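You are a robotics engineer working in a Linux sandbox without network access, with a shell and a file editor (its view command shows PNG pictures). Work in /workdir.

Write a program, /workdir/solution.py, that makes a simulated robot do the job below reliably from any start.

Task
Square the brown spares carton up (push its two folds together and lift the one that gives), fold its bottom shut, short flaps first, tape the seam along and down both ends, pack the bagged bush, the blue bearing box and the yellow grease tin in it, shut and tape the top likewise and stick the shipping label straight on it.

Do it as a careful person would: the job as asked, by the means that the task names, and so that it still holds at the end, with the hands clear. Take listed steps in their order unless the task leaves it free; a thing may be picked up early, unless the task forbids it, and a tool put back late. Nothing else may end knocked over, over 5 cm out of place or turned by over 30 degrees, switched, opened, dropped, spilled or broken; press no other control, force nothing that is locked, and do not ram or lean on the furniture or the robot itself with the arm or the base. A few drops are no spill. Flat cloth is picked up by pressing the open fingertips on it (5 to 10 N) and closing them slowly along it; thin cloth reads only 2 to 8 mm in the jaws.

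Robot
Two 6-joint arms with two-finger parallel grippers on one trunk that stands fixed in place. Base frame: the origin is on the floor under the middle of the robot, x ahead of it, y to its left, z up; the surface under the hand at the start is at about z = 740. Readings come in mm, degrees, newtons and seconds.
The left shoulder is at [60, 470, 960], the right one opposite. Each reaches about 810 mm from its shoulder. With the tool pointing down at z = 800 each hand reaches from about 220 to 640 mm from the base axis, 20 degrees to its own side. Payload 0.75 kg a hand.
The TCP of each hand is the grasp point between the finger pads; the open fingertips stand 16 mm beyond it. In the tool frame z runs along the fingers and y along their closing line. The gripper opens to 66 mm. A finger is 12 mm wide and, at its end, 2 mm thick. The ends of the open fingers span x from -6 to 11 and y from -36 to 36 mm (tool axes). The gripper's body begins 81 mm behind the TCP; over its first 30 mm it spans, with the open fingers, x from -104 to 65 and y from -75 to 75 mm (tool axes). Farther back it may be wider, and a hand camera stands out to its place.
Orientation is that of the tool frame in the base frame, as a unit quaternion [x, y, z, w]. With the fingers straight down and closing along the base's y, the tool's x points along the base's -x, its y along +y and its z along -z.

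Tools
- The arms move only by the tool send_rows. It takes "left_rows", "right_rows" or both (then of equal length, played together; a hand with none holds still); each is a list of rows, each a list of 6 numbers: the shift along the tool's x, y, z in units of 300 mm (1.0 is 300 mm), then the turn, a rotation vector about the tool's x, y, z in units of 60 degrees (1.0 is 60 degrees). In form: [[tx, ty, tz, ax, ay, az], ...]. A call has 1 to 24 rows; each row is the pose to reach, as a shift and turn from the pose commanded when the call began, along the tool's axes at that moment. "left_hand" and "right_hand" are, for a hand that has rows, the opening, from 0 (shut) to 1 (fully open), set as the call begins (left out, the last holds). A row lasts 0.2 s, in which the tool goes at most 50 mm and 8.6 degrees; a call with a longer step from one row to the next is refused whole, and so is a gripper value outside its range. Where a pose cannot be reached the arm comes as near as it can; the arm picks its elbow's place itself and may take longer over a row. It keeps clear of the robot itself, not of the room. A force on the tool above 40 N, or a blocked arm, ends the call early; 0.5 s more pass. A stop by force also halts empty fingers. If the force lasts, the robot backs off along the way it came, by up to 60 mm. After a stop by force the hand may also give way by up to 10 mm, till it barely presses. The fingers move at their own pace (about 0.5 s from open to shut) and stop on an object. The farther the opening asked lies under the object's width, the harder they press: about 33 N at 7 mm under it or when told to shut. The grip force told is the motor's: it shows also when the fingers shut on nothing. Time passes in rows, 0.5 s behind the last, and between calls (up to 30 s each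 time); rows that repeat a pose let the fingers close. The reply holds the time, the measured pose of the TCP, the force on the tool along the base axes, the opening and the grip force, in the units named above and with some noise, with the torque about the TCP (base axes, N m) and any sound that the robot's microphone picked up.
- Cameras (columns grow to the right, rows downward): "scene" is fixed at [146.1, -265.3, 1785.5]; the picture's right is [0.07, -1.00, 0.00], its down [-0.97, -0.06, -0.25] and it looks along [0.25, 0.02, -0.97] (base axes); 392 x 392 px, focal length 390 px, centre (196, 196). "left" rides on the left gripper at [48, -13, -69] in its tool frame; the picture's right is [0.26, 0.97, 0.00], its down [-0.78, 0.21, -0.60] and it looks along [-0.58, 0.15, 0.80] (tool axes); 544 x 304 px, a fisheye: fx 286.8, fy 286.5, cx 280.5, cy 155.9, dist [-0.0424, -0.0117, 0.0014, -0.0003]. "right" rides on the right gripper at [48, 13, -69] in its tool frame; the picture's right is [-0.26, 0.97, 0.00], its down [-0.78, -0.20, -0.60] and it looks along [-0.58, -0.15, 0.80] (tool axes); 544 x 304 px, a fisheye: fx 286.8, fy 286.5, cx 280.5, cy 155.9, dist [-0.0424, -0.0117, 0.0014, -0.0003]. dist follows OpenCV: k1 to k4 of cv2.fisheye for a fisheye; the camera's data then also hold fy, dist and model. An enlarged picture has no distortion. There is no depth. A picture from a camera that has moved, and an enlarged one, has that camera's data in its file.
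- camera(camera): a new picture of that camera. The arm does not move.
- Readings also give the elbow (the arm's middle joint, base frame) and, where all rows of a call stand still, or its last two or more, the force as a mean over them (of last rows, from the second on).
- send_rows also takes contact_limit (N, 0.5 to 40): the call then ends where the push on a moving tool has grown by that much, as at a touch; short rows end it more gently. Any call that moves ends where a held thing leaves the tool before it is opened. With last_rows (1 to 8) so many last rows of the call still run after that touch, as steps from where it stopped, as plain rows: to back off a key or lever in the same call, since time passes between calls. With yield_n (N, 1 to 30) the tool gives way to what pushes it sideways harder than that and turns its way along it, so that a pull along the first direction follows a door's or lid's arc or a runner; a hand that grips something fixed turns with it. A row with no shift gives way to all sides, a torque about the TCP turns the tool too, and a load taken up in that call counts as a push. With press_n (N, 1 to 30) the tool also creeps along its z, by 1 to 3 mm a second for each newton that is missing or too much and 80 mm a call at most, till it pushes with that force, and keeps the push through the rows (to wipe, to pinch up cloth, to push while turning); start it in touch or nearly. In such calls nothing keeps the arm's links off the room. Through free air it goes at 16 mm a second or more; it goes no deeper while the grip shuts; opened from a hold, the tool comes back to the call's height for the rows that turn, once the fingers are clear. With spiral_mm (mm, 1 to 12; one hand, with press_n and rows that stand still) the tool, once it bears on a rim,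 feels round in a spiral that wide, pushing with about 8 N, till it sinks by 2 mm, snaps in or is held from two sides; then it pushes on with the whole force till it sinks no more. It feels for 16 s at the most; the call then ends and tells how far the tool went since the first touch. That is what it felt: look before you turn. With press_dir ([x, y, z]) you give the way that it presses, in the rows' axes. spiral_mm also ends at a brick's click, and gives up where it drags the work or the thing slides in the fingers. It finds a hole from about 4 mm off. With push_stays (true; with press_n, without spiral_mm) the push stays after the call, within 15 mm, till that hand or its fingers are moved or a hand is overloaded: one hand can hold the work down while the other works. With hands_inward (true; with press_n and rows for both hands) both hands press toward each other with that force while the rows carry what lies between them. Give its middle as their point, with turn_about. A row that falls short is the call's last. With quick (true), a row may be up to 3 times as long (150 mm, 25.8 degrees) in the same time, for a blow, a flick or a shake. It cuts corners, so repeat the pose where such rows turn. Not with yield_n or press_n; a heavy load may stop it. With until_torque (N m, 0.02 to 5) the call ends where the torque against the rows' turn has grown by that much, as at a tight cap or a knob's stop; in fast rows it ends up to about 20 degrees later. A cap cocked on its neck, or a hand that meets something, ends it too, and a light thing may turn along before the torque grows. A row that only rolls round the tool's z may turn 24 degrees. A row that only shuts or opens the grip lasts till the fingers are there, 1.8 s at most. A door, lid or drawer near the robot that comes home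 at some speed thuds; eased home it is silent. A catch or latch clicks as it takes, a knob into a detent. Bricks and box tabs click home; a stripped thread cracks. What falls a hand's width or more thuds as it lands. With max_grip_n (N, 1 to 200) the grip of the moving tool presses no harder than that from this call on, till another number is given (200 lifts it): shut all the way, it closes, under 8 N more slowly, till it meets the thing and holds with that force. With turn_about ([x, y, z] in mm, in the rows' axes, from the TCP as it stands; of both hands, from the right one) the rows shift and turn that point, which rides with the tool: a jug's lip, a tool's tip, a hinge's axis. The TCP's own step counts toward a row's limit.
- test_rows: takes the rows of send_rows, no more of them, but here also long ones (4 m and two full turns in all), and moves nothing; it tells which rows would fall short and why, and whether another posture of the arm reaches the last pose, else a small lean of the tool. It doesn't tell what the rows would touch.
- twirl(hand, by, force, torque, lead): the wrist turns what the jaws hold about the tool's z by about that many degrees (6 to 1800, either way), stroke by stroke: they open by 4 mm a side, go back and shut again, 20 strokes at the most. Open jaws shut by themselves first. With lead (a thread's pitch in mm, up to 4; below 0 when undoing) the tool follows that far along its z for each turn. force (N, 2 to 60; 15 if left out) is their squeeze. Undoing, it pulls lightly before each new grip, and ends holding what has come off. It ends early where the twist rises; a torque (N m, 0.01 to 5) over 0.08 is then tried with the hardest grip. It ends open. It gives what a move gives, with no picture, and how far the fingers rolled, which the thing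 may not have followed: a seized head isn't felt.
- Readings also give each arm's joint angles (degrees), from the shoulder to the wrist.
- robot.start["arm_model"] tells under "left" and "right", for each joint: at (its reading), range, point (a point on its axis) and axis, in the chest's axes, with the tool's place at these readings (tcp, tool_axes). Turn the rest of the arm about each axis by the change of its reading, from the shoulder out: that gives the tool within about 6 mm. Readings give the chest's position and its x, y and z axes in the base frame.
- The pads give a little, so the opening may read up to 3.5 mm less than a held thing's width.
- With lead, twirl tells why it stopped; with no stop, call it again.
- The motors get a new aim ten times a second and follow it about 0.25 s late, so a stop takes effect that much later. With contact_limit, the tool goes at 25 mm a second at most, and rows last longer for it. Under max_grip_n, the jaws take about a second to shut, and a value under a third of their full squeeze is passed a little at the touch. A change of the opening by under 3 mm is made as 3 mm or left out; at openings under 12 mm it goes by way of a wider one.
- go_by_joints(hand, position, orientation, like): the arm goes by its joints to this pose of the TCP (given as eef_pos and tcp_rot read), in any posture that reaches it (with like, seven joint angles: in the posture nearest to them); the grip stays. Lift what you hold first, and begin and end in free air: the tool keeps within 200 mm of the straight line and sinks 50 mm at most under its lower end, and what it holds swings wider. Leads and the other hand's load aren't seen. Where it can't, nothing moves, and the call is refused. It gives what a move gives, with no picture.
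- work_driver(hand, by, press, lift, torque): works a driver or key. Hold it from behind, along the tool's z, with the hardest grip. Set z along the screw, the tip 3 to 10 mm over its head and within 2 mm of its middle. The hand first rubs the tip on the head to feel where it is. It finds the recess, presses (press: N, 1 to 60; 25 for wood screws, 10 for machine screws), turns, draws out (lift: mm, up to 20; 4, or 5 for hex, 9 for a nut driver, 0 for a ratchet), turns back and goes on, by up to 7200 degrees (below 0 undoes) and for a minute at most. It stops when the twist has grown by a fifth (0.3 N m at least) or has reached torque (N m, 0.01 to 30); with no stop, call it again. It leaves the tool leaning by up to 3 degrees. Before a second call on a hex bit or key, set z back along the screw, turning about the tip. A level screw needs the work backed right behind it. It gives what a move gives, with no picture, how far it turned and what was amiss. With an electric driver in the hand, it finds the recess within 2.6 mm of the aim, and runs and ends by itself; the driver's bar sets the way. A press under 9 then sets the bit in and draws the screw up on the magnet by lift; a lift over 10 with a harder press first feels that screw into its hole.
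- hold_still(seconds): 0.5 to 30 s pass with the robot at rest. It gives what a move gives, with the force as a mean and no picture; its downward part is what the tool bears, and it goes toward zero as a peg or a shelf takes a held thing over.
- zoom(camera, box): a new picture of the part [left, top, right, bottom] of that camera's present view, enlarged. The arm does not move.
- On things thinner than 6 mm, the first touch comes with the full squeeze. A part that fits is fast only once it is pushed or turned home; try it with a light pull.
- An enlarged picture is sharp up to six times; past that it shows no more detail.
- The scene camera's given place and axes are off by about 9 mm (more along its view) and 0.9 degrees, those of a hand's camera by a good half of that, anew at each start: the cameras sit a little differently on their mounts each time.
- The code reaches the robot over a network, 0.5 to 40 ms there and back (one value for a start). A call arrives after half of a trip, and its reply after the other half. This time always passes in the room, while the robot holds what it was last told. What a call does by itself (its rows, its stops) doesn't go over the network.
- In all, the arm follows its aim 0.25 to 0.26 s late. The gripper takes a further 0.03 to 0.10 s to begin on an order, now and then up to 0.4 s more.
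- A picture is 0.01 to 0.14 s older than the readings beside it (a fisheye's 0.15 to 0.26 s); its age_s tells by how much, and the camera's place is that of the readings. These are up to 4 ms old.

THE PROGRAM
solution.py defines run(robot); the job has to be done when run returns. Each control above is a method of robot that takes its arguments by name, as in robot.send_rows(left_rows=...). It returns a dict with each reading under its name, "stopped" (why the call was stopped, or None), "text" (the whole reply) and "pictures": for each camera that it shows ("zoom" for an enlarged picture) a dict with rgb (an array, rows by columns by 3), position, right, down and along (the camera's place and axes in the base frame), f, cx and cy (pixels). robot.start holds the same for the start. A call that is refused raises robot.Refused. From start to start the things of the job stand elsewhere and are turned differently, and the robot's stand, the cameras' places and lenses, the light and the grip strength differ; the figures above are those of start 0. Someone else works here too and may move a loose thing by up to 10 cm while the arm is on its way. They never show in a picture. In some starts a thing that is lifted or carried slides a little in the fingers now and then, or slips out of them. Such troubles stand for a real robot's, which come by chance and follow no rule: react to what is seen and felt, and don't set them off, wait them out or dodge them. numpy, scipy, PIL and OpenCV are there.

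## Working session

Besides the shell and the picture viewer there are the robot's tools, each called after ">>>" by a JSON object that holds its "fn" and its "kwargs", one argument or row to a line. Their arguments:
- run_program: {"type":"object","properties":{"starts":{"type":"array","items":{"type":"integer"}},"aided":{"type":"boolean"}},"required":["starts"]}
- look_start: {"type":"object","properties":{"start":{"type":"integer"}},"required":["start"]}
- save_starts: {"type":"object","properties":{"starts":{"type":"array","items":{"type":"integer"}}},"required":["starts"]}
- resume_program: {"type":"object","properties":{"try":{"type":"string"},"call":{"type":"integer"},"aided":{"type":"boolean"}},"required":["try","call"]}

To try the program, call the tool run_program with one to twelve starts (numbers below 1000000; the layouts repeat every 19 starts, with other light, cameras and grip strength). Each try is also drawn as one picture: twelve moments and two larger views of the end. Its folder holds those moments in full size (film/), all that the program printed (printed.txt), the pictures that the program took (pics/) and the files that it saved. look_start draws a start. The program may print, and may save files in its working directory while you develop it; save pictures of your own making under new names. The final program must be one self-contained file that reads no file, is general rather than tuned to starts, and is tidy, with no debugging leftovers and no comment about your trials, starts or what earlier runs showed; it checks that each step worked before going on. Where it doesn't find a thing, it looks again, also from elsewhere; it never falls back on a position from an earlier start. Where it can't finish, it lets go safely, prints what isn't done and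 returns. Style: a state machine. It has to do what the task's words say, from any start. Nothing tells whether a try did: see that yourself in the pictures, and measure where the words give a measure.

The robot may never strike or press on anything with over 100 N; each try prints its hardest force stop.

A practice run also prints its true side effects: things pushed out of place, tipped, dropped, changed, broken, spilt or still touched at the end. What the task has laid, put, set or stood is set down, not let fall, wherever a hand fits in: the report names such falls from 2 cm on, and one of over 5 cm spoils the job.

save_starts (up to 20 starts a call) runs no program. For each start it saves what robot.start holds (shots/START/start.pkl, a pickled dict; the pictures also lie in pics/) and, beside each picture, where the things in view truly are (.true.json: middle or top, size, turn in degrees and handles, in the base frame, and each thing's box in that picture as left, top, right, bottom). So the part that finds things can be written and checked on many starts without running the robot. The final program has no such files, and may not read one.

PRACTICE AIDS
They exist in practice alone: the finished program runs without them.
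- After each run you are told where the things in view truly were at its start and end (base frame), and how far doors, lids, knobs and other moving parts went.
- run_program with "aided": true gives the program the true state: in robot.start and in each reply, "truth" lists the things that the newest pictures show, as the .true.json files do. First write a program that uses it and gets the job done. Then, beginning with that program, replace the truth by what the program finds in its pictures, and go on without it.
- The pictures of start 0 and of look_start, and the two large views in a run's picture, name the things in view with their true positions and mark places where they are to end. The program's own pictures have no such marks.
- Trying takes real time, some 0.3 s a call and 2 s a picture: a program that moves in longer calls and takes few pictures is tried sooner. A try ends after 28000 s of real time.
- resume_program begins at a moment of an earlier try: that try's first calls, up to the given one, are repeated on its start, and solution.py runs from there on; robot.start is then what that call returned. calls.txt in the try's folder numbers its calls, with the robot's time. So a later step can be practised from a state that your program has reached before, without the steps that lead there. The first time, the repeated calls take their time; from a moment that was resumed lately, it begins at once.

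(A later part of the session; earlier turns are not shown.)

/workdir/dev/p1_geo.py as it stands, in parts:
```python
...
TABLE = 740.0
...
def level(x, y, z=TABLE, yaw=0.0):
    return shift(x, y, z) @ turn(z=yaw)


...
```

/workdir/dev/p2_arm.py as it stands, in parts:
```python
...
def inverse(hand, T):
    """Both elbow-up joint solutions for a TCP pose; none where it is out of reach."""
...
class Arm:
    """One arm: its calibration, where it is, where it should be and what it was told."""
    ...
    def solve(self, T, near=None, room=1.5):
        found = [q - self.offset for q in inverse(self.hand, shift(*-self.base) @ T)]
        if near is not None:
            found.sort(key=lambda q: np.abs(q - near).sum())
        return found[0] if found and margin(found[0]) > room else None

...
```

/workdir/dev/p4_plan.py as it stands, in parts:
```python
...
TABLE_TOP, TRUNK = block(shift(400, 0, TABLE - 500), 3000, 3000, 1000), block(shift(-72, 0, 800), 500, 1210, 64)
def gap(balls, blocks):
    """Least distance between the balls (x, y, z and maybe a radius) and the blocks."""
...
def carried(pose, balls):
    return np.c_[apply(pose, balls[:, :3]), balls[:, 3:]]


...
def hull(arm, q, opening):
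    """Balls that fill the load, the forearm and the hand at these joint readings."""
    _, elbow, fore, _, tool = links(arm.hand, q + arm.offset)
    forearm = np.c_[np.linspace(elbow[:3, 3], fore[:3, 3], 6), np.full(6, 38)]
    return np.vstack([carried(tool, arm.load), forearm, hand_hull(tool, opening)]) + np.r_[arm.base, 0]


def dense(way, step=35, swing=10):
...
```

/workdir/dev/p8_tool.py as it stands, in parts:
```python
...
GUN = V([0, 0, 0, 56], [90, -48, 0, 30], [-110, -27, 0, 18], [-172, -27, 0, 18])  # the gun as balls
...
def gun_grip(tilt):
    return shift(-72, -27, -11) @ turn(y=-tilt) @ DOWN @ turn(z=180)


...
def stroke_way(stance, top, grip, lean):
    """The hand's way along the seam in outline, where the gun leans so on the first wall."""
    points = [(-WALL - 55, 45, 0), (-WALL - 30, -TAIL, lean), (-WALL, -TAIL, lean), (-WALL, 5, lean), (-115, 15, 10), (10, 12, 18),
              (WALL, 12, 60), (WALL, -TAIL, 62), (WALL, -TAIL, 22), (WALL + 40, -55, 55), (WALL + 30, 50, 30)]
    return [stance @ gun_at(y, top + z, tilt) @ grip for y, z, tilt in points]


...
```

```bash
cd /workdir; cat dev/p9_job.py; cat dev/dry.py dev/drypatch.py
```

```text
# ---------------------------------------------------------------- the job

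LOOKOUTS = [V(x, y, TABLE) for x, y in ((350, 170), (380, -620), (520, 120), (330, -60), (500, -380), (300, -780), (300, 300))]
FROM_ABOVE = [V(0, 0, -1), V(0.4, 0, -1), V(0.3, 0.5, -1), V(0.3, -0.5, -1)]
STEPS = ['square the carton', 'shut and tape its bottom', *(f'pack the {name}' for name in ITEMS), 'shut and tape its top', 'stick the label on']
TRIES = 5  # for each state


class Job:
    """The state machine: each state looks, acts, checks and returns the next state."""

    def __init__(self, robot):
        self.rig = Rig(robot)
        self.calibrated = False
        self.done, self.troubles = set(), Counter()
        self.table = self.label = self.feeder = self.gun = None
        self.leaflet, self.items = [], {}
        self.place, self.angle, self.plan = None, FLAT, None  # the lying carton, and where it is to be squared
        self.stance, self.work = None, None  # the standing carton, and where it should stand
        self.top, self.folds = 2 * OPEN_END - FLAP + CARD, np.zeros(4)  # its upper end: height when shut, flaps' angles
        self.stroke = self.gun_home = None  # grip, lean and transit of the gun in the hand; where it was taken from
        self.held = None  # hand, name and way back of a thing to pack
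        self.label_hold = None
        self.strips = 0

    # ------------------------------------------------------------ what stands where

    @property
    def upper_end(self):
        return 'bottom' if self.top > 150 else 'top'

    def furniture(self):
        """The obstacles that stay where they are."""
        return self.leaflet + ([self.feeder] if self.feeder else []) + (gun_blocks(self.gun) if self.gun is not None else [])

    def blocks(self, but=None):
        return self.furniture() + [item_block(name, pose) for name, pose in self.items.items() if name != but]

    def carton(self):
        if self.stance is not None:
            return [carton_block(self.stance, self.top + (FLAP if min(self.folds) < 80 else 0))]
        return [] if self.place is None else [tube_block(self.place, self.angle)]

    def park(self, hands=HANDS):
        for hand in hands:
            travel(self.rig, hand, parked(self.rig.arm[hand]), self.blocks() + self.carton())

    def views(self, near, size, hands):
        """Pictures of a place and then of the whole table, from ever more standpoints."""
        if near is not None:
            yield self.rig.look(near, size)
        yield self.rig.see('scene')
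        for point in [near] * (near is not None) + LOOKOUTS:
            hand = min(hands, key=lambda hand: norm(point - SHOULDER[hand]))
            with suppress(Trouble):
                yield look_from(self.rig, hand, point, FROM_ABOVE, 380, self.blocks() + self.carton())

    def seek(self, what, find, near=None, size=400, hands=HANDS):
        """What find() makes out in the first picture that shows it."""
        for view in self.views(near, size, hands):
            found = find(view)
            if found is not None:
                return found
        raise Trouble(f'the {what} is not to be seen')

    def locate_flat(self):
        self.park()
        self.place = self.seek('flat carton', flat_carton)
        self.place = self.seek('flat carton', flat_carton, lying(*self.place, FLAT)[:3, 3], 620)

    def locate_tube(self, angles):
        self.park()
        found = self.seek('carton', lambda view: find_tube(view, self.place, angles), lying(*self.place, 60)[:3, 3], 620)
        self.place, self.angle = found[:3], found[3]
        say('TUBE', found); tr(self.rig)  # DEV

    def locate_carton(self):
        self.park()
        self.stance = self.seek('carton', lambda view: find_stance(view, self.stance, self.top, self.folds),
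                                self.stance[:3, 3] + Z * self.top * 0.7, 520)
        check_stance(self)  # DEV

    def locate_item(self, name):
        near = self.items[name][:3, 3] if name in self.items else None
        self.items[name] = self.seek(name, lambda view: find_item(view, name, self.table), near)
        check_item(self, name)  # DEV

    def locate_label(self):
        rough = self.seek('label', lambda view: find_label(view, level(500, 0, TABLE + FEEDER_HEIGHT), 600, 900))
        self.label = self.seek('label', lambda view: find_label(view, rough, 240, 240), rough[:3, 3], 260)
        self.feeder = block(self.label @ shift(26, 0, -FEEDER_HEIGHT / 2), 118, 120, FEEDER_HEIGHT)

    def locate_gun(self):
        """Find the gun, and look at it again from close above."""
        def find(view):
            return find_gun(view, self.table)

        if self.gun is None:
            self.gun = self.seek('tape gun', find, hands=['right'])
        found = find(look_from(self.rig, 'right', apply(self.gun, V(-30, -10, 0)), FROM_ABOVE, 330, self.blocks() + self.carton()))
        if found is None:
            self.gun = None
            raise Trouble('the tape gun is not where it was')
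        self.gun = found
        check_gun(self)  # DEV

    def free_spot(self, name, sweep, hand):
        """A place on the table for a thing, clear of the sweep and of all else, that this hand and the right one reach."""
        def cost(spot):
            reach = max(norm((spot - SHOULDER[h])[:2]) for h in (hand, 'right'))
            room = min(gap(np.r_[spot + 20 * Z, 36][None], [TRUNK, *self.blocks(name), *self.carton()]), norm((sweep - spot)[:, :2], axis=1).min() - 30)
            return max(reach - 540, 0) / 2 + 8 * max(0, 45 - room) + 8 * max(0, 50 - inside(self.table, spot))

        spots = sorted(grid(level(380, 0), 360, 560, 20).reshape(-1, 3), key=cost)
        return [level(*spot[:2]) for spot in spots[:40:5]]

    def carry(self, hand, name, target, plan):
        """Take a thing from its place to the target, if a close look shows it where it is expected."""
        rig, source, ((pick, above), (put, over)) = self.rig, self.items[name], plan
        blocks = self.blocks() + self.carton()
        travel(rig, hand, above, blocks)
        rig.grip({hand: 66}, 2)
        if not in_carton(source):
            seen = find_item(rig.see(hand), name, self.table, source)
            expect(seen is not None, f'the {name} is not where it was')
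            self.items[name] = seen = level(*seen[:2, 3], TABLE, heading(source) + (name == BOX) * wrap(heading(seen) - heading(source), 90))
            check_item(self, name)  # DEV
            expect(norm(seen[:2, 3] - source[:2, 3]) < 25, f'the {name} has been moved')
            source = seen
        way = item_way(hand, name, source, pick, True)
        self.held = hand, name, way
        grasp_item(rig, hand, name, way)
        travel(rig, hand, over, self.blocks(name) + self.carton())
        release_item(rig, hand, name, item_way(hand, name, target, put, False))
        self.held, self.items[name] = None, target

    def set_aside(self, name, sweep):
        """Move a thing to a free spot from which the right hand can pack it."""
        for hand in sorted(HANDS, key=lambda hand: norm(self.items[name][:3, 3] - SHOULDER[hand])):
            for spot in self.free_spot(name, sweep, hand):
                plan = plan_carry(self.rig.arm[hand], name, self.items[name], spot, self.blocks(name) + self.carton())
                if plan:
                    say('ASIDE', name, spot[:2, 3])  # DEV
                    return self.carry(hand, name, spot, plan)
        raise Trouble(f'the {name} cannot be moved')

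    # ------------------------------------------------------------ states: getting ready

    def survey(self):
        self.park()
        views = [self.rig.see(camera) for camera in ('scene', *HANDS)]
        self.table = find_table(views)
        self.locate_label()
        self.leaflet = leaflet_blocks(find_leaflet(views[0], self.label))
        self.locate_flat()
        if not self.calibrated:
            return self.calibrate
        self.gun = find_gun(views[2], self.table)
        self.locate_gun()
        for name in ITEMS:
            self.locate_item(name)
        self.work = plan_stance(self.table, self.furniture())
        return self.make_room

    def calibrate(self):
        calibrate(self.rig, self.place, self.blocks())
        self.calibrated = True
        return self.survey

    def make_room(self):
        """Move the things to pack, and then the flat carton, to where the carton can be opened."""
        self.locate_flat()
        goal, _ = self.plan = plan_squaring(self.rig, self.place, self.table, self.furniture())
        sweep = np.vstack([squaring_sweep(*self.plan), drag_sweep(self.place, goal), np.pad(work_room(self.work), ((0, 0), (0, 1)))])
        for name, pose in self.items.items():
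            if gap(sweep, [item_block(name, pose)]) < 14:
                self.locate_item(name)
                self.set_aside(name, sweep[sweep[:, 2] < TABLE + 70, :3])
                return self.make_room
        if np.array_equal(goal, self.place):
            return self.square
        drag_flat(self.rig, self.place, goal, self.blocks())
        before = self.place
        self.locate_flat()
        expect(norm(self.place - goal) < norm(before - goal) - 2, 'the flat carton does not follow the hand')
        return self.make_room

    # ------------------------------------------------------------ states: the carton

    def square(self):
        if self.angle == FLAT and self.troubles['square'] == 0:
            slide = self.plan[1]
        else:
            self.locate_tube((FLAT, 45, 85))
            if self.angle < 15:
                self.angle = FLAT
            slide = next((s for s in (0, 45, 90, 135) if gap(squaring_sweep(self.place, s), self.blocks()) > 6), 0)
        if self.angle < 72:
            self.place, self.angle = square_carton(self.rig, self.place, self.angle, slide, self.blocks()), 85
            self.locate_tube((85, 50))
        expect(72 < self.angle < 108, 'the carton springs back from square')
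        self.done.add('square the carton')
        return self.stand_up

    def stand_up(self):
        """Stand the carton on its top flaps."""
        if self.troubles['stand_up']:
            self.locate_tube((85,))
        middle = lying(*self.place, self.angle)[:3, 3]
        turn_carton(self.rig, level(*middle[:2], TABLE, self.place[2]), self.work, (OPEN_END, BACK, BACK), 90, (0, 30), self.blocks())
        self.stance = self.work
        return self.fold_shorts

    def fold_shorts(self):
        self.locate_carton()
        if self.astray():
            return self.fold_shorts
        fold_short_flaps(self.rig, self.stance, self.top, self.blocks())
        self.folds = V(42, 0, 42, 0)
        return self.crease_shorts

    def crease_shorts(self):
        for flap, side in ((0, 1), (2, -1)):
            if self.folds[flap] < 90:
                self.locate_carton()
                crease_short_flap(self.rig, self.stance, self.top, side, self.blocks())
                self.folds[flap] = 95
        return self.fold_longs

    def astray(self):
        """Set the carton back on its place if it has wandered too far for the work; tells whether it had."""
        off = local(self.work, self.stance)
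        if norm(off[:2]) < 35 and -7 < off[5] < 14:
            return False
        below, above = (OPEN_END if self.upper_end == 'bottom' else SHUT_END), OPEN_END
        turn_carton(self.rig, self.stance, self.work, (BACK, below, above), 0, (0, 20), self.blocks())
        self.stance = self.work
        return True

    def fold_longs(self):
        self.locate_carton()
        if self.astray():
            return self.fold_longs
        self.locate_gun()
        if not plan_gun(self.rig.arm['right'], self.gun, self.stance, self.top, self.blocks()[:len(self.leaflet) + 1]):
            raise Trouble('nudge')
        fold_long_flaps(self.rig, self.stance, self.top, self.blocks())
        self.folds[:] = 90
        return self.take_gun

    # ------------------------------------------------------------ states: the tape

    def take_gun(self):
        """The left hand holds the flaps down meanwhile."""
        rig = self.rig
        rig.stay(['left'], 1, push={'left': -12 * Z})
        self.locate_gun()
        around, gun, self.gun = self.blocks() + self.carton(), self.gun, None
        plan = plan_gun(rig.arm['right'], gun, self.stance, self.top, self.blocks())
        self.gun = gun
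        expect(plan, 'no grip on the tape gun suits the stroke')
        grip, lean, via, above = plan
        travel(rig, 'right', above, around)
        grasp_gun(rig, gun, grip)
        self.stroke, self.gun = (grip, lean, via), None
        self.gun_home = gun if self.gun_home is None else self.gun_home
        rig.arm['right'].load = carried(inv(grip), GUN)
        way = gun_transit(gun, grip, stroke_way(self.stance, self.top, grip, lean)[0], *via)
        rig.move({'right': shift(z=30) @ gun @ grip}, step=8, push={'right': gun_push(gun, grip)})
        rig.move({'right': way}, step=25, swing=5.5, push={'right': gun_push(way[-1] @ inv(grip), grip)})
        return self.tape

    def tape(self):
        rig, (grip, lean, _) = self.rig, self.stroke
        rig.stay(['right'], 1)
        seen = gun_in_hand(rig.see('right'), rig.pose('right'), grip)
        expect(seen is not None and HANDLE[0] < rig.width('right') < HANDLE[1], 'the tape gun has slipped in the jaws')
        say('   gun in hand: roller', apply(grip @ inv(seen), ROLLER) - ROLLER); inhand(rig, seen)  # DEV
        self.strips += 1
        Stroke(rig, self.stance, self.top, seen).run(lean)
        return self.return_gun

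    def return_gun(self):
        rig, (grip, lean, via) = self.rig, self.stroke
        way = gun_transit(self.gun_home, grip, stroke_way(self.stance, self.top, grip, lean)[0], *via)
        rig.move({'right': way[-2::-1]}, step=25, swing=5.5, push={'right': gun_push(self.gun_home, grip)})
        release_gun(rig, self.gun_home, grip)
        self.gun, self.stroke, self.gun_home = self.gun_home, None, None
        rig.move({'left': shift(z=20) @ rig.aim('left')}, step=10, push={'left': NO_PUSH})
        withdraw(rig, 'left')
        return self.check_tape

    def check_tape(self):
        self.locate_carton()
        view = self.rig.look(self.stance[:3, 3] + Z * self.top, 330)
        keep(view, 'seam%d' % self.rig.robot.n)  # DEV
        shares = [taped(view, self.stance @ shift(z=self.top) @ turn(z=90), 2 * END - 12)]
        for hand, side in SIDE.items():
            wall = self.stance @ facing((0, side * END, self.top - 25), side * Y, X)
            directions = [self.stance[:3, :3] @ V(x, -side, -0.7) for x in (0, 0.35, -0.35, 0.7)]
            view = look_from(self.rig, hand, wall[:3, 3], directions, 230, self.blocks() + self.carton())
            keep(view, 'wall%d' % self.rig.robot.n)  # DEV
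            shares.append(taped(view, wall, 40))
        say('TAPE', V(*shares) * 100)  # DEV
        self.done.add(f'shut and tape its {self.upper_end}')
        self.strips = 0
        return self.turn_over if self.upper_end == 'bottom' else self.take_label

    def turn_over(self):
        self.locate_carton()
        turn_carton(self.rig, self.stance, self.work, (BACK, OPEN_END, SHUT_END), 180, (0, -30), self.blocks())
        self.stance, self.top, self.folds = self.work, 2 * SHUT_END, np.zeros(4)
        return self.pack

    # ------------------------------------------------------------ states: the contents

    def pack(self):
        self.locate_carton()
        name = next((name for name in ITEMS if f'pack the {name}' not in self.done), None)
        if name is None:
            return self.fold_shorts
        if self.astray():
            return self.pack
        self.locate_item(name)
        berth = self.stance @ shift(*BERTHS[name], FLOOR)
        plan = plan_carry(self.rig.arm['right'], name, self.items[name], berth, self.blocks(name) + open_carton(self.stance, self.top + FLAP - CARD))
        if not plan:
            expect(norm((self.items[name][:3, 3] - SHOULDER['right'])[:2]) > 500, f'there is no way to pack the {name}')
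            self.set_aside(name, work_room(self.stance))
            return self.pack
        self.carry('right', name, berth, plan)
        keep(self.rig.see('right'), 'in%d' % self.rig.robot.n); self.park(); pic(self.rig, 'packed%d' % self.rig.robot.n, berth[:3, 3], 300); check_item(self, name)  # DEV
        self.done.add(f'pack the {name}')
        return self.pack

    # ------------------------------------------------------------ states: the label

    def label_spot(self, across):
        return self.stance @ shift(across, 0, self.top) @ turn(z=-90)

    def take_label(self):
        rig, arm = self.rig, self.rig.arm['left']
        self.park()
        self.locate_label()
        blocks = [b for b in self.blocks() if b is not self.feeder] + self.carton()

        def make(flip, aside, across):
            return peeling_way(self.label, flip, aside) + laying_way(self.label_spot(across), flip, aside)[:2]

        self.label_hold, q = choose(arm, make, itertools.product((1, -1), (0,), (42, -42)), blocks, 28)
        way = make(*self.label_hold)
        travel(rig, 'left', q, blocks + [self.feeder])
        rig.move({'left': way[1]}, step=20, grip={'left': 28})
        rig.settle(['left'])
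        rig.move({'left': way[2]}, step=8)
        rig.grip({'left': 0}, 5)
        rig.move({'left': way[3]}, step=6)
        rig.move({'left': way[4]}, step=10)
        rig.move({'left': way[5:7]}, step=25)
        return self.stick_label

    def stick_label(self):
        rig, (*hold, across) = self.rig, self.label_hold
        spot = self.label_spot(across)
        rig.settle(['left'])
        pic(rig, 'label', spot[:3, 3] + 80 * Z, 300); keep(rig.see('left'), 'label_l'); check_label(self, spot)  # DEV
        way = laying_way(spot, *hold)

        def make(*dabbing):
            return [dab_at(spot, x, z, *dabbing) for x, z in ((130, 90), (40, 30), (40, 0), (-50, 0))]

        dabbing, q = choose(rig.arm['right'], make, itertools.product((15, 30), (1, -1)), self.blocks(), 50)
        travel(rig, 'right', q, self.blocks() + self.carton())
        rig.grip({'right': 50}, 2)
        rig.move({'left': way[1:4]}, step=7)
        for x in (40, 15):
            dab(rig, spot, x, *dabbing)
        rig.move({'left': way[4]}, step=2, grip={'left': 14})
        rig.move({'left': way[5]}, step=5)
        rig.move({'left': way[6]}, step=20)
        self.label_hold = None
        for x in (-8, -30, -50):
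            dab(rig, spot, x, *dabbing)
        rig.move({'right': shift(z=20) @ rig.aim('right')}, step=8, push={'right': NO_PUSH})
        withdraw(rig, 'right')
        return self.check_label

    def check_label(self):
        self.locate_carton()
        lid = self.stance @ shift(z=self.top)
        label = self.seek('label', lambda view: find_label(view, lid @ turn(z=90), 280, 210), lid[:3, 3], 330)
        off = local(lid, label)
        say('LABEL', off); pic(self.rig, 'end', lid[:3, 3], 330); check_label(self, lid)  # DEV
        expect(abs(wrap(off[5], 90)) < 6, 'the label is askew')
        self.done.add('stick the label on')
        return None

    # ------------------------------------------------------------ troubles

    def recover(self, state, trouble):
        """Let go safely after a trouble; returns the state to go on from, or None."""
        print(f'{state.__name__}: {trouble}')
        self.troubles[state.__name__] += 1
        return None


def run(robot):
    job = Job(robot)
    state = job.survey
    while state:
        try:
            state = state()
        except Trouble as trouble:
            state = job.recover(state, trouble)
    left = [step for step in STEPS if step not in job.done]
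    print('Not done: ' + '; '.join(left) if left else 'Done.')
# dry.py start[,start..] [v] : solution.py against a kinematic mock and a make-believe world
import sys,pickle,os,numpy as np,json
os.environ['OMP_NUM_THREADS']='1'
def go(S,verbose):
    os.makedirs(f'/workdir/tmp/dry{S}',exist_ok=True); os.chdir(f'/workdir/tmp/dry{S}')
    ns={'__name__':'x'}; exec(compile(open('/workdir/solution.py').read(),'solution.py','exec'),ns); globals().update({k:v for k,v in ns.items() if k!='__name__'})
    st=pickle.load(open(f'/workdir/shots/{S}/start.pkl','rb')); T=pickle.load(open('/workdir/dev/layouts.pkl','rb'))[S]
    c=T['brown spares carton']; W=dict(place=V(*c['centre'][:2],c['yaw']+90))
    def rel(n,d,yaw): return T.get(n) or dict(centre=[W['place'][0]+d[0],W['place'][1]+d[1]],yaw=yaw)
    g=rel('red tape gun',(29,-421),10); W['gun']=level(*g['centre'][:2],GUN_LEVEL,g['yaw'])@shift(38,10)
    l=T['shipping label']; Lb=level(*l['centre'],l['yaw']+90)
    lf=rel('carton leaflet',(389,-105),-90); LF=level(*lf['centre'][:2],TABLE,lf['yaw']+90)
    for n in ITEMS: W[n]=level(*T[n]['centre'][:2],TABLE,wrap(T[n]['yaw'],90)*(n==BOX))
    class Mock:
        class Refused(Exception): pass
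        def __init__(s): s.start=st; s.t=0; s.q={h:np.delete(V(*st[h+'_joint angles']),2) for h in HANDS}; s.n=0; s.w={h:66 for h in HANDS}
        def rep(s,**k):
            r={'t':s.t,'stopped':None,'text':'','pictures':dict(st['pictures'],zoom=st['pictures']['scene'])}; s.n+=1
            for h in HANDS:
                r[h+'_joint angles']=np.insert(s.q[h]+sag(s.q[h]),2,0).tolist(); r[h+'_force']=[0,0,0]; r[h+'_torque']=[0,0,0]; r[h+'_grip_width']=s.w[h]; r[h+'_eef_pos']=forward(h,s.q[h])[:3,3]
            return r
        def send_rows(s,**k):
            for h in HANDS:
                if h+'_hand' in k: s.w[h]=66*k[h+'_hand']
                if h+'_rows' in k:
                    T0=forward(h,s.q[h]); n=len(k[h+'_rows'])
                    for r in k[h+'_rows']:
                        qs=inverse(h,T0@small(V(*r)*np.repeat([300,60],3)))
                        q=min(qs,key=lambda q:np.abs(q-s.q[h]).sum())
                        if np.abs(q-s.q[h]).max()>25: ns['say']('BIG STEP',s.n,h,s.q[h].round(),q.round())
                        s.q[h]=q
            s.t+=0.2*n+0.5; return s.rep()
        def go_by_joints(s,hand,like,**k): s.q[hand]=np.delete(V(*like),2); s.t+=2.5; return s.rep()
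        def __getattr__(s,k): return lambda **kw:s.rep()
    J=ns['Job']; ex=ns['expect']
    def expect(c,t):
        if any(w in t for w in('reach','clear way','no room','suits','no way')): ex(c,t)
    def drag(rig,place,goal,blocks,f=ns['drag_flat']): f(rig,place,goal,blocks); W['place']=goal+V(2,-2,0.5)
    def carry(s,hand,name,target,plan,f=J.carry): f(s,hand,name,target,plan); W[name]=target
    def release_gun(rig,gun,grip,f=ns['release_gun']): f(rig,gun,grip); W['gun']=gun
    def pop(rig,flat,f=ns['pop_open']):
        with suppress(Trouble): f(rig,flat)
        return flat@shift(y=8)
    def crease(rig,stance,*a,f=ns['crease_short_flap']): f(rig,stance,*a); W['drift']=level(4,-2,0,2.5)
    def stance(v,guess,top,folds): return guess@W.pop('drift',np.eye(4))
    def table(views):
        return V([W['edge'],-900],[W['edge']+650,-900],[W['edge']+650,max(280,*[W[n][1,3]+50 for n in ITEMS])],[W['edge'],max(280,*[W[n][1,3]+50 for n in ITEMS])])
    W['edge']=W['place'][0]-190
    ns.update(expect=expect,drag_flat=drag,release_gun=release_gun,pop_open=pop,crease_short_flap=crease,PICS=False,CACHE=False,CK=[],calibrate=lambda *a:None,find_table=table,flat_carton=lambda v:W['place'],
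        find_leaflet=lambda v,l:[apply(LF,V(-96,y,0))[:2] for y in range(-180,181,60)],find_gun=lambda v,t:W['gun'],find_item=lambda v,n,*a,**k:W[n],gun_in_hand=lambda v,t,g:g,
        find_label=lambda v,f,a,b:Lb if abs(f[2,3]-815)<1 else f,find_tube=lambda v,p,a:V(*p,85),find_stance=stance,taped=lambda *a:1,save=lambda *a:None)
    J.carry=carry; ns['Stroke'].felt=lambda s,side:5.2
    exec(open('/workdir/dev/drypatch.py').read(),ns,dict(W=W))
    m=Mock(); ns['run'](m); ns['LOG'].close(); L=open('log.txt').read().splitlines()
    keys=('TROUBLE','END','PLAN','ASIDE','BIG','STANCE plan','Trace','  File','NUDGE')
    return '\n'.join(['---- %d'%S]+[l[:200] for l in L if (verbose and not l.startswith('#')) or l.startswith(keys) or 'Error' in l])
if __name__=='__main__':
    from multiprocessing import Pool
    import io,contextlib
    Ss=list(range(19)) if sys.argv[1]=='all' else [int(s) for s in sys.argv[1].split(',')]
    sys.stdout.flush(); out=sys.stdout; sys.stdout=open(os.devnull,'w')
    with Pool(2,maxtasksperchild=1) as p:
        for r in p.starmap(go,[(S,len(sys.argv)>2) for S in Ss],1): print(r,file=out,flush=True)
```

```bash
cd /workdir; cat dev/lib.py; cat dev/drypatch.py; cat dev/rep.sh; cat > tmp/scan1.py <<'E'
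exec(open('/workdir/dev/lib.py').read())
arm=Arm('right'); L=Arm('left')
def prof(arm,way,opening=22):
    way=dense(way,20,5); best=None
    for first in inverse(arm.hand,way[0]):
        path=[first]
        for T in way:
            path.append(arm.solve(T,path[-1],3))
            if path[-1] is None: break
        else:
            p=np.array(path[1:]); balls=np.array([hull(arm,q,opening) for q in p])
            room=min(gap(balls.reshape(-1,4),[TRUNK]),gap(balls[:,len(arm.load):-4].reshape(-1,4),[TABLE_TOP]))
            r=(np.abs(np.diff(p,axis=0)).max(),np.abs(p[:,4]).min(),min(map(margin,p)),p[:,2].min(),room)
            if best is None or r[0]<best[0]: best=r
    return best
grip=gun_grip(35); arm.load=carried(inv(grip),GUN)
for top in (109,191.3):
  print('top',top)
  for x,y in ((350,-185),(350,-225),(350,-145),(390,-185),(390,-225),(320,-185)):
    print((x,y),end=' ')
    for yaw in (24,30,37,45,52):
        r=prof(arm,stroke_way(level(x,y,TABLE,yaw),top,grip,-35))
        print(yaw,'-' if r is None else tuple(int(v) for v in r),end=' | ')
    print()
E
python3 tmp/scan1.py
```

```text
import glob,pickle,json,time,os,sys
for f in sorted(glob.glob('/workdir/dev/p[0-9]_*.py')): exec(compile(open(f).read(),f,'exec'))
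np.set_printoptions(precision=1, suppress=True, linewidth=200)
say=print
h_=open('/workdir/dev/harness.py').read(); exec(h_[h_.index('def pack'):h_.index('def save')])
def load(f): return unpack(pickle.load(open(f,'rb')))
def truth(s):
    T={}
    for c in ('left','right','scene'): T.update({t['name']:t for t in json.load(open(f'/workdir/shots/{s}/pics/000_{c}.true.json'))['things']})
    return T
def trueplace(T):
    for n,off in (('left wall',V(0,35)),('back wall',V(0,-170))):
        t=T.get('brown spares carton '+n)
        if t:
            yaw=bearing(-V(*t['axis'])); return V(*(V(*t['centre'][:2])-turn(z=yaw)[:2,:2]@off),yaw)
def ortho(v,z,x0,x1,y0,y1,k=3,T=np.eye(4)):
    xs=np.arange(x0,x1,1/k); ys=np.arange(y1,y0,-1/k)
    P=np.stack([*np.meshgrid(xs,ys),np.full((len(ys),len(xs)),z)],-1)
    u=v.project(apply(T,P)).astype(np.float32)-0.5
    im=cv2.remap(v.rgb[:,:,::-1],u[...,0],u[...,1],cv2.INTER_CUBIC).copy()
    for x in range(int(np.ceil(x0/20))*20,x1,20):
        cv2.line(im,(int((x-x0)*k),0),(int((x-x0)*k),8),(255,255,255)); cv2.putText(im,str(x),(int((x-x0)*k)-10,20),0,0.33,(255,255,255))
        for y in range(int(np.ceil(y0/20))*20,y1,20):
            cv2.circle(im,(int((x-x0)*k),int((y1-y)*k)),1,(255,255,255),-1)
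    for y in range(int(np.ceil(y0/20))*20,y1,20): cv2.putText(im,str(y),(0,int((y1-y)*k)+4),0,0.33,(255,255,255))
    return im
def why(arm,way,blocks,opening=66):
    way=dense(way); out=[]
    for first in inverse(arm.hand,way[0]):
        path=[first]
        for i,T in enumerate(way):
            q=arm.solve(T,path[-1],-90)
            if q is None: out.append('reach@%d/%d'%(i,len(way))); break
            path.append(q)
        else:
            path=np.array(path[1:]); G=np.array([[gap(hull(arm,q,opening)[len(arm.load):-4],[TABLE_TOP])]+[gap(hull(arm,q,opening),[b]) for b in [TRUNK]+blocks] for q in path]); i,j=np.unravel_index(G.argmin(),G.shape)
            m=np.minimum(path-LIMITS[:,0],LIMITS[:,1]-path); a,b=np.unravel_index(m.argmin(),m.shape)
            out.append('room %.0f(b%d@%d/%d) jolt %.0f@%d marg %.0f(q%d@%d) q5 %.0f q3 %.0f'%(G.min(),j,i,len(way),np.abs(np.diff(path,axis=0)).max(initial=0),np.abs(np.diff(path,axis=0)).max(1,initial=0).argmax() if len(path)>1 else 0,m.min(),b+1,a,np.abs(path[:,4]).min(),path[:,2].min()))
    return ' | '.join(out) or 'reach@0'
#!/bin/bash
cd /workdir; rm -f tmp/a.png; N=$(ls runs | tail -1 | cut -c1-3); date; for R in runs/${N}_*; do echo == $R; cat $R/log.txt | cut -c1-${CUT:-220}; done; [ -n "$1" ] && python3 dev/mont.py last "$@"
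top 109
(350, -185) 24 (36, 11, 9, 41, 24) | 30 (30, 12, 18, 59, 24) | 37 (27, 12, 25, 75, 22) | 45 (21, 12, 31, 90, 10) | 52 (23, 11, 33, 84, 0) | 
(350, -225) 24 (33, 13, 19, 63, 24) | 30 (28, 14, 25, 75, 24) | 37 (22, 13, 30, 88, 22) | 45 (23, 12, 36, 94, 10) | 52 (25, 11, 32, 82, 0) | 
(350, -145) 24 - | 30 (33, 11, 5, 35, 24) | 37 (32, 12, 17, 59, 22) | 45 (19, 12, 26, 77, 10) | 52 (20, 11, 32, 85, 0) | 
(390, -185) 24 (36, 11, 8, 41, 25) | 30 (29, 12, 18, 60, 24) | 37 (20, 12, 25, 76, 24) | 45 (20, 11, 32, 84, 24) | 52 (22, 10, 26, 71, 22) | 
(390, -225) 24 (33, 12, 19, 63, 25) | 30 (23, 12, 25, 76, 24) | 37 (21, 11, 31, 89, 24) | 45 (23, 11, 32, 82, 24) | 52 (33, 10, 25, 69, 22) | 
(320, -185) 24 (40, 13, 8, 40, 24) | 30 (33, 13, 17, 58, 16) | 37 (32, 13, 24, 73, 3) | 45 (22, 12, 30, 88, -15) | 52 (23, 12, 36, 93, -30) | 
top 191.3
(350, -185) 24 (17, 28, 13, 34, 86) | 30 (14, 29, 24, 54, 72) | 37 (14, 29, 32, 71, 58) | 45 (9, 28, 41, 86, 46) | 52 (11, 27, 40, 80, 38) | 
(350, -225) 24 (16, 30, 26, 58, 86) | 30 (14, 30, 33, 71, 72) | 37 (12, 30, 40, 84, 58) | 45 (10, 29, 44, 89, 46) | 52 (13, 28, 39, 77, 38) | 
(350, -145) 24 - | 30 (18, 27, 8, 24, 72) | 37 (14, 28, 23, 54, 58) | 45 (11, 28, 34, 73, 46) | 52 (9, 27, 40, 81, 38) | 
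(390, -185) 24 (15, 28, 12, 33, 107) | 30 (13, 28, 24, 55, 106) | 37 (12, 28, 33, 72, 90) | 45 (9, 27, 40, 80, 74) | 52 (13, 26, 32, 65, 63) | 
(390, -225) 24 (15, 29, 25, 58, 107) | 30 (12, 29, 33, 72, 106) | 37 (10, 28, 40, 85, 90) | 45 (11, 27, 38, 77, 74) | 52 (14, 26, 30, 63, 63) | 
(320, -185) 24 (18, 30, 12, 32, 62) | 30 (15, 30, 23, 53, 50) | 37 (15, 30, 31, 69, 40) | 45 (11, 29, 40, 84, 32) | 52 (10, 29, 45, 89, 27) | 
```

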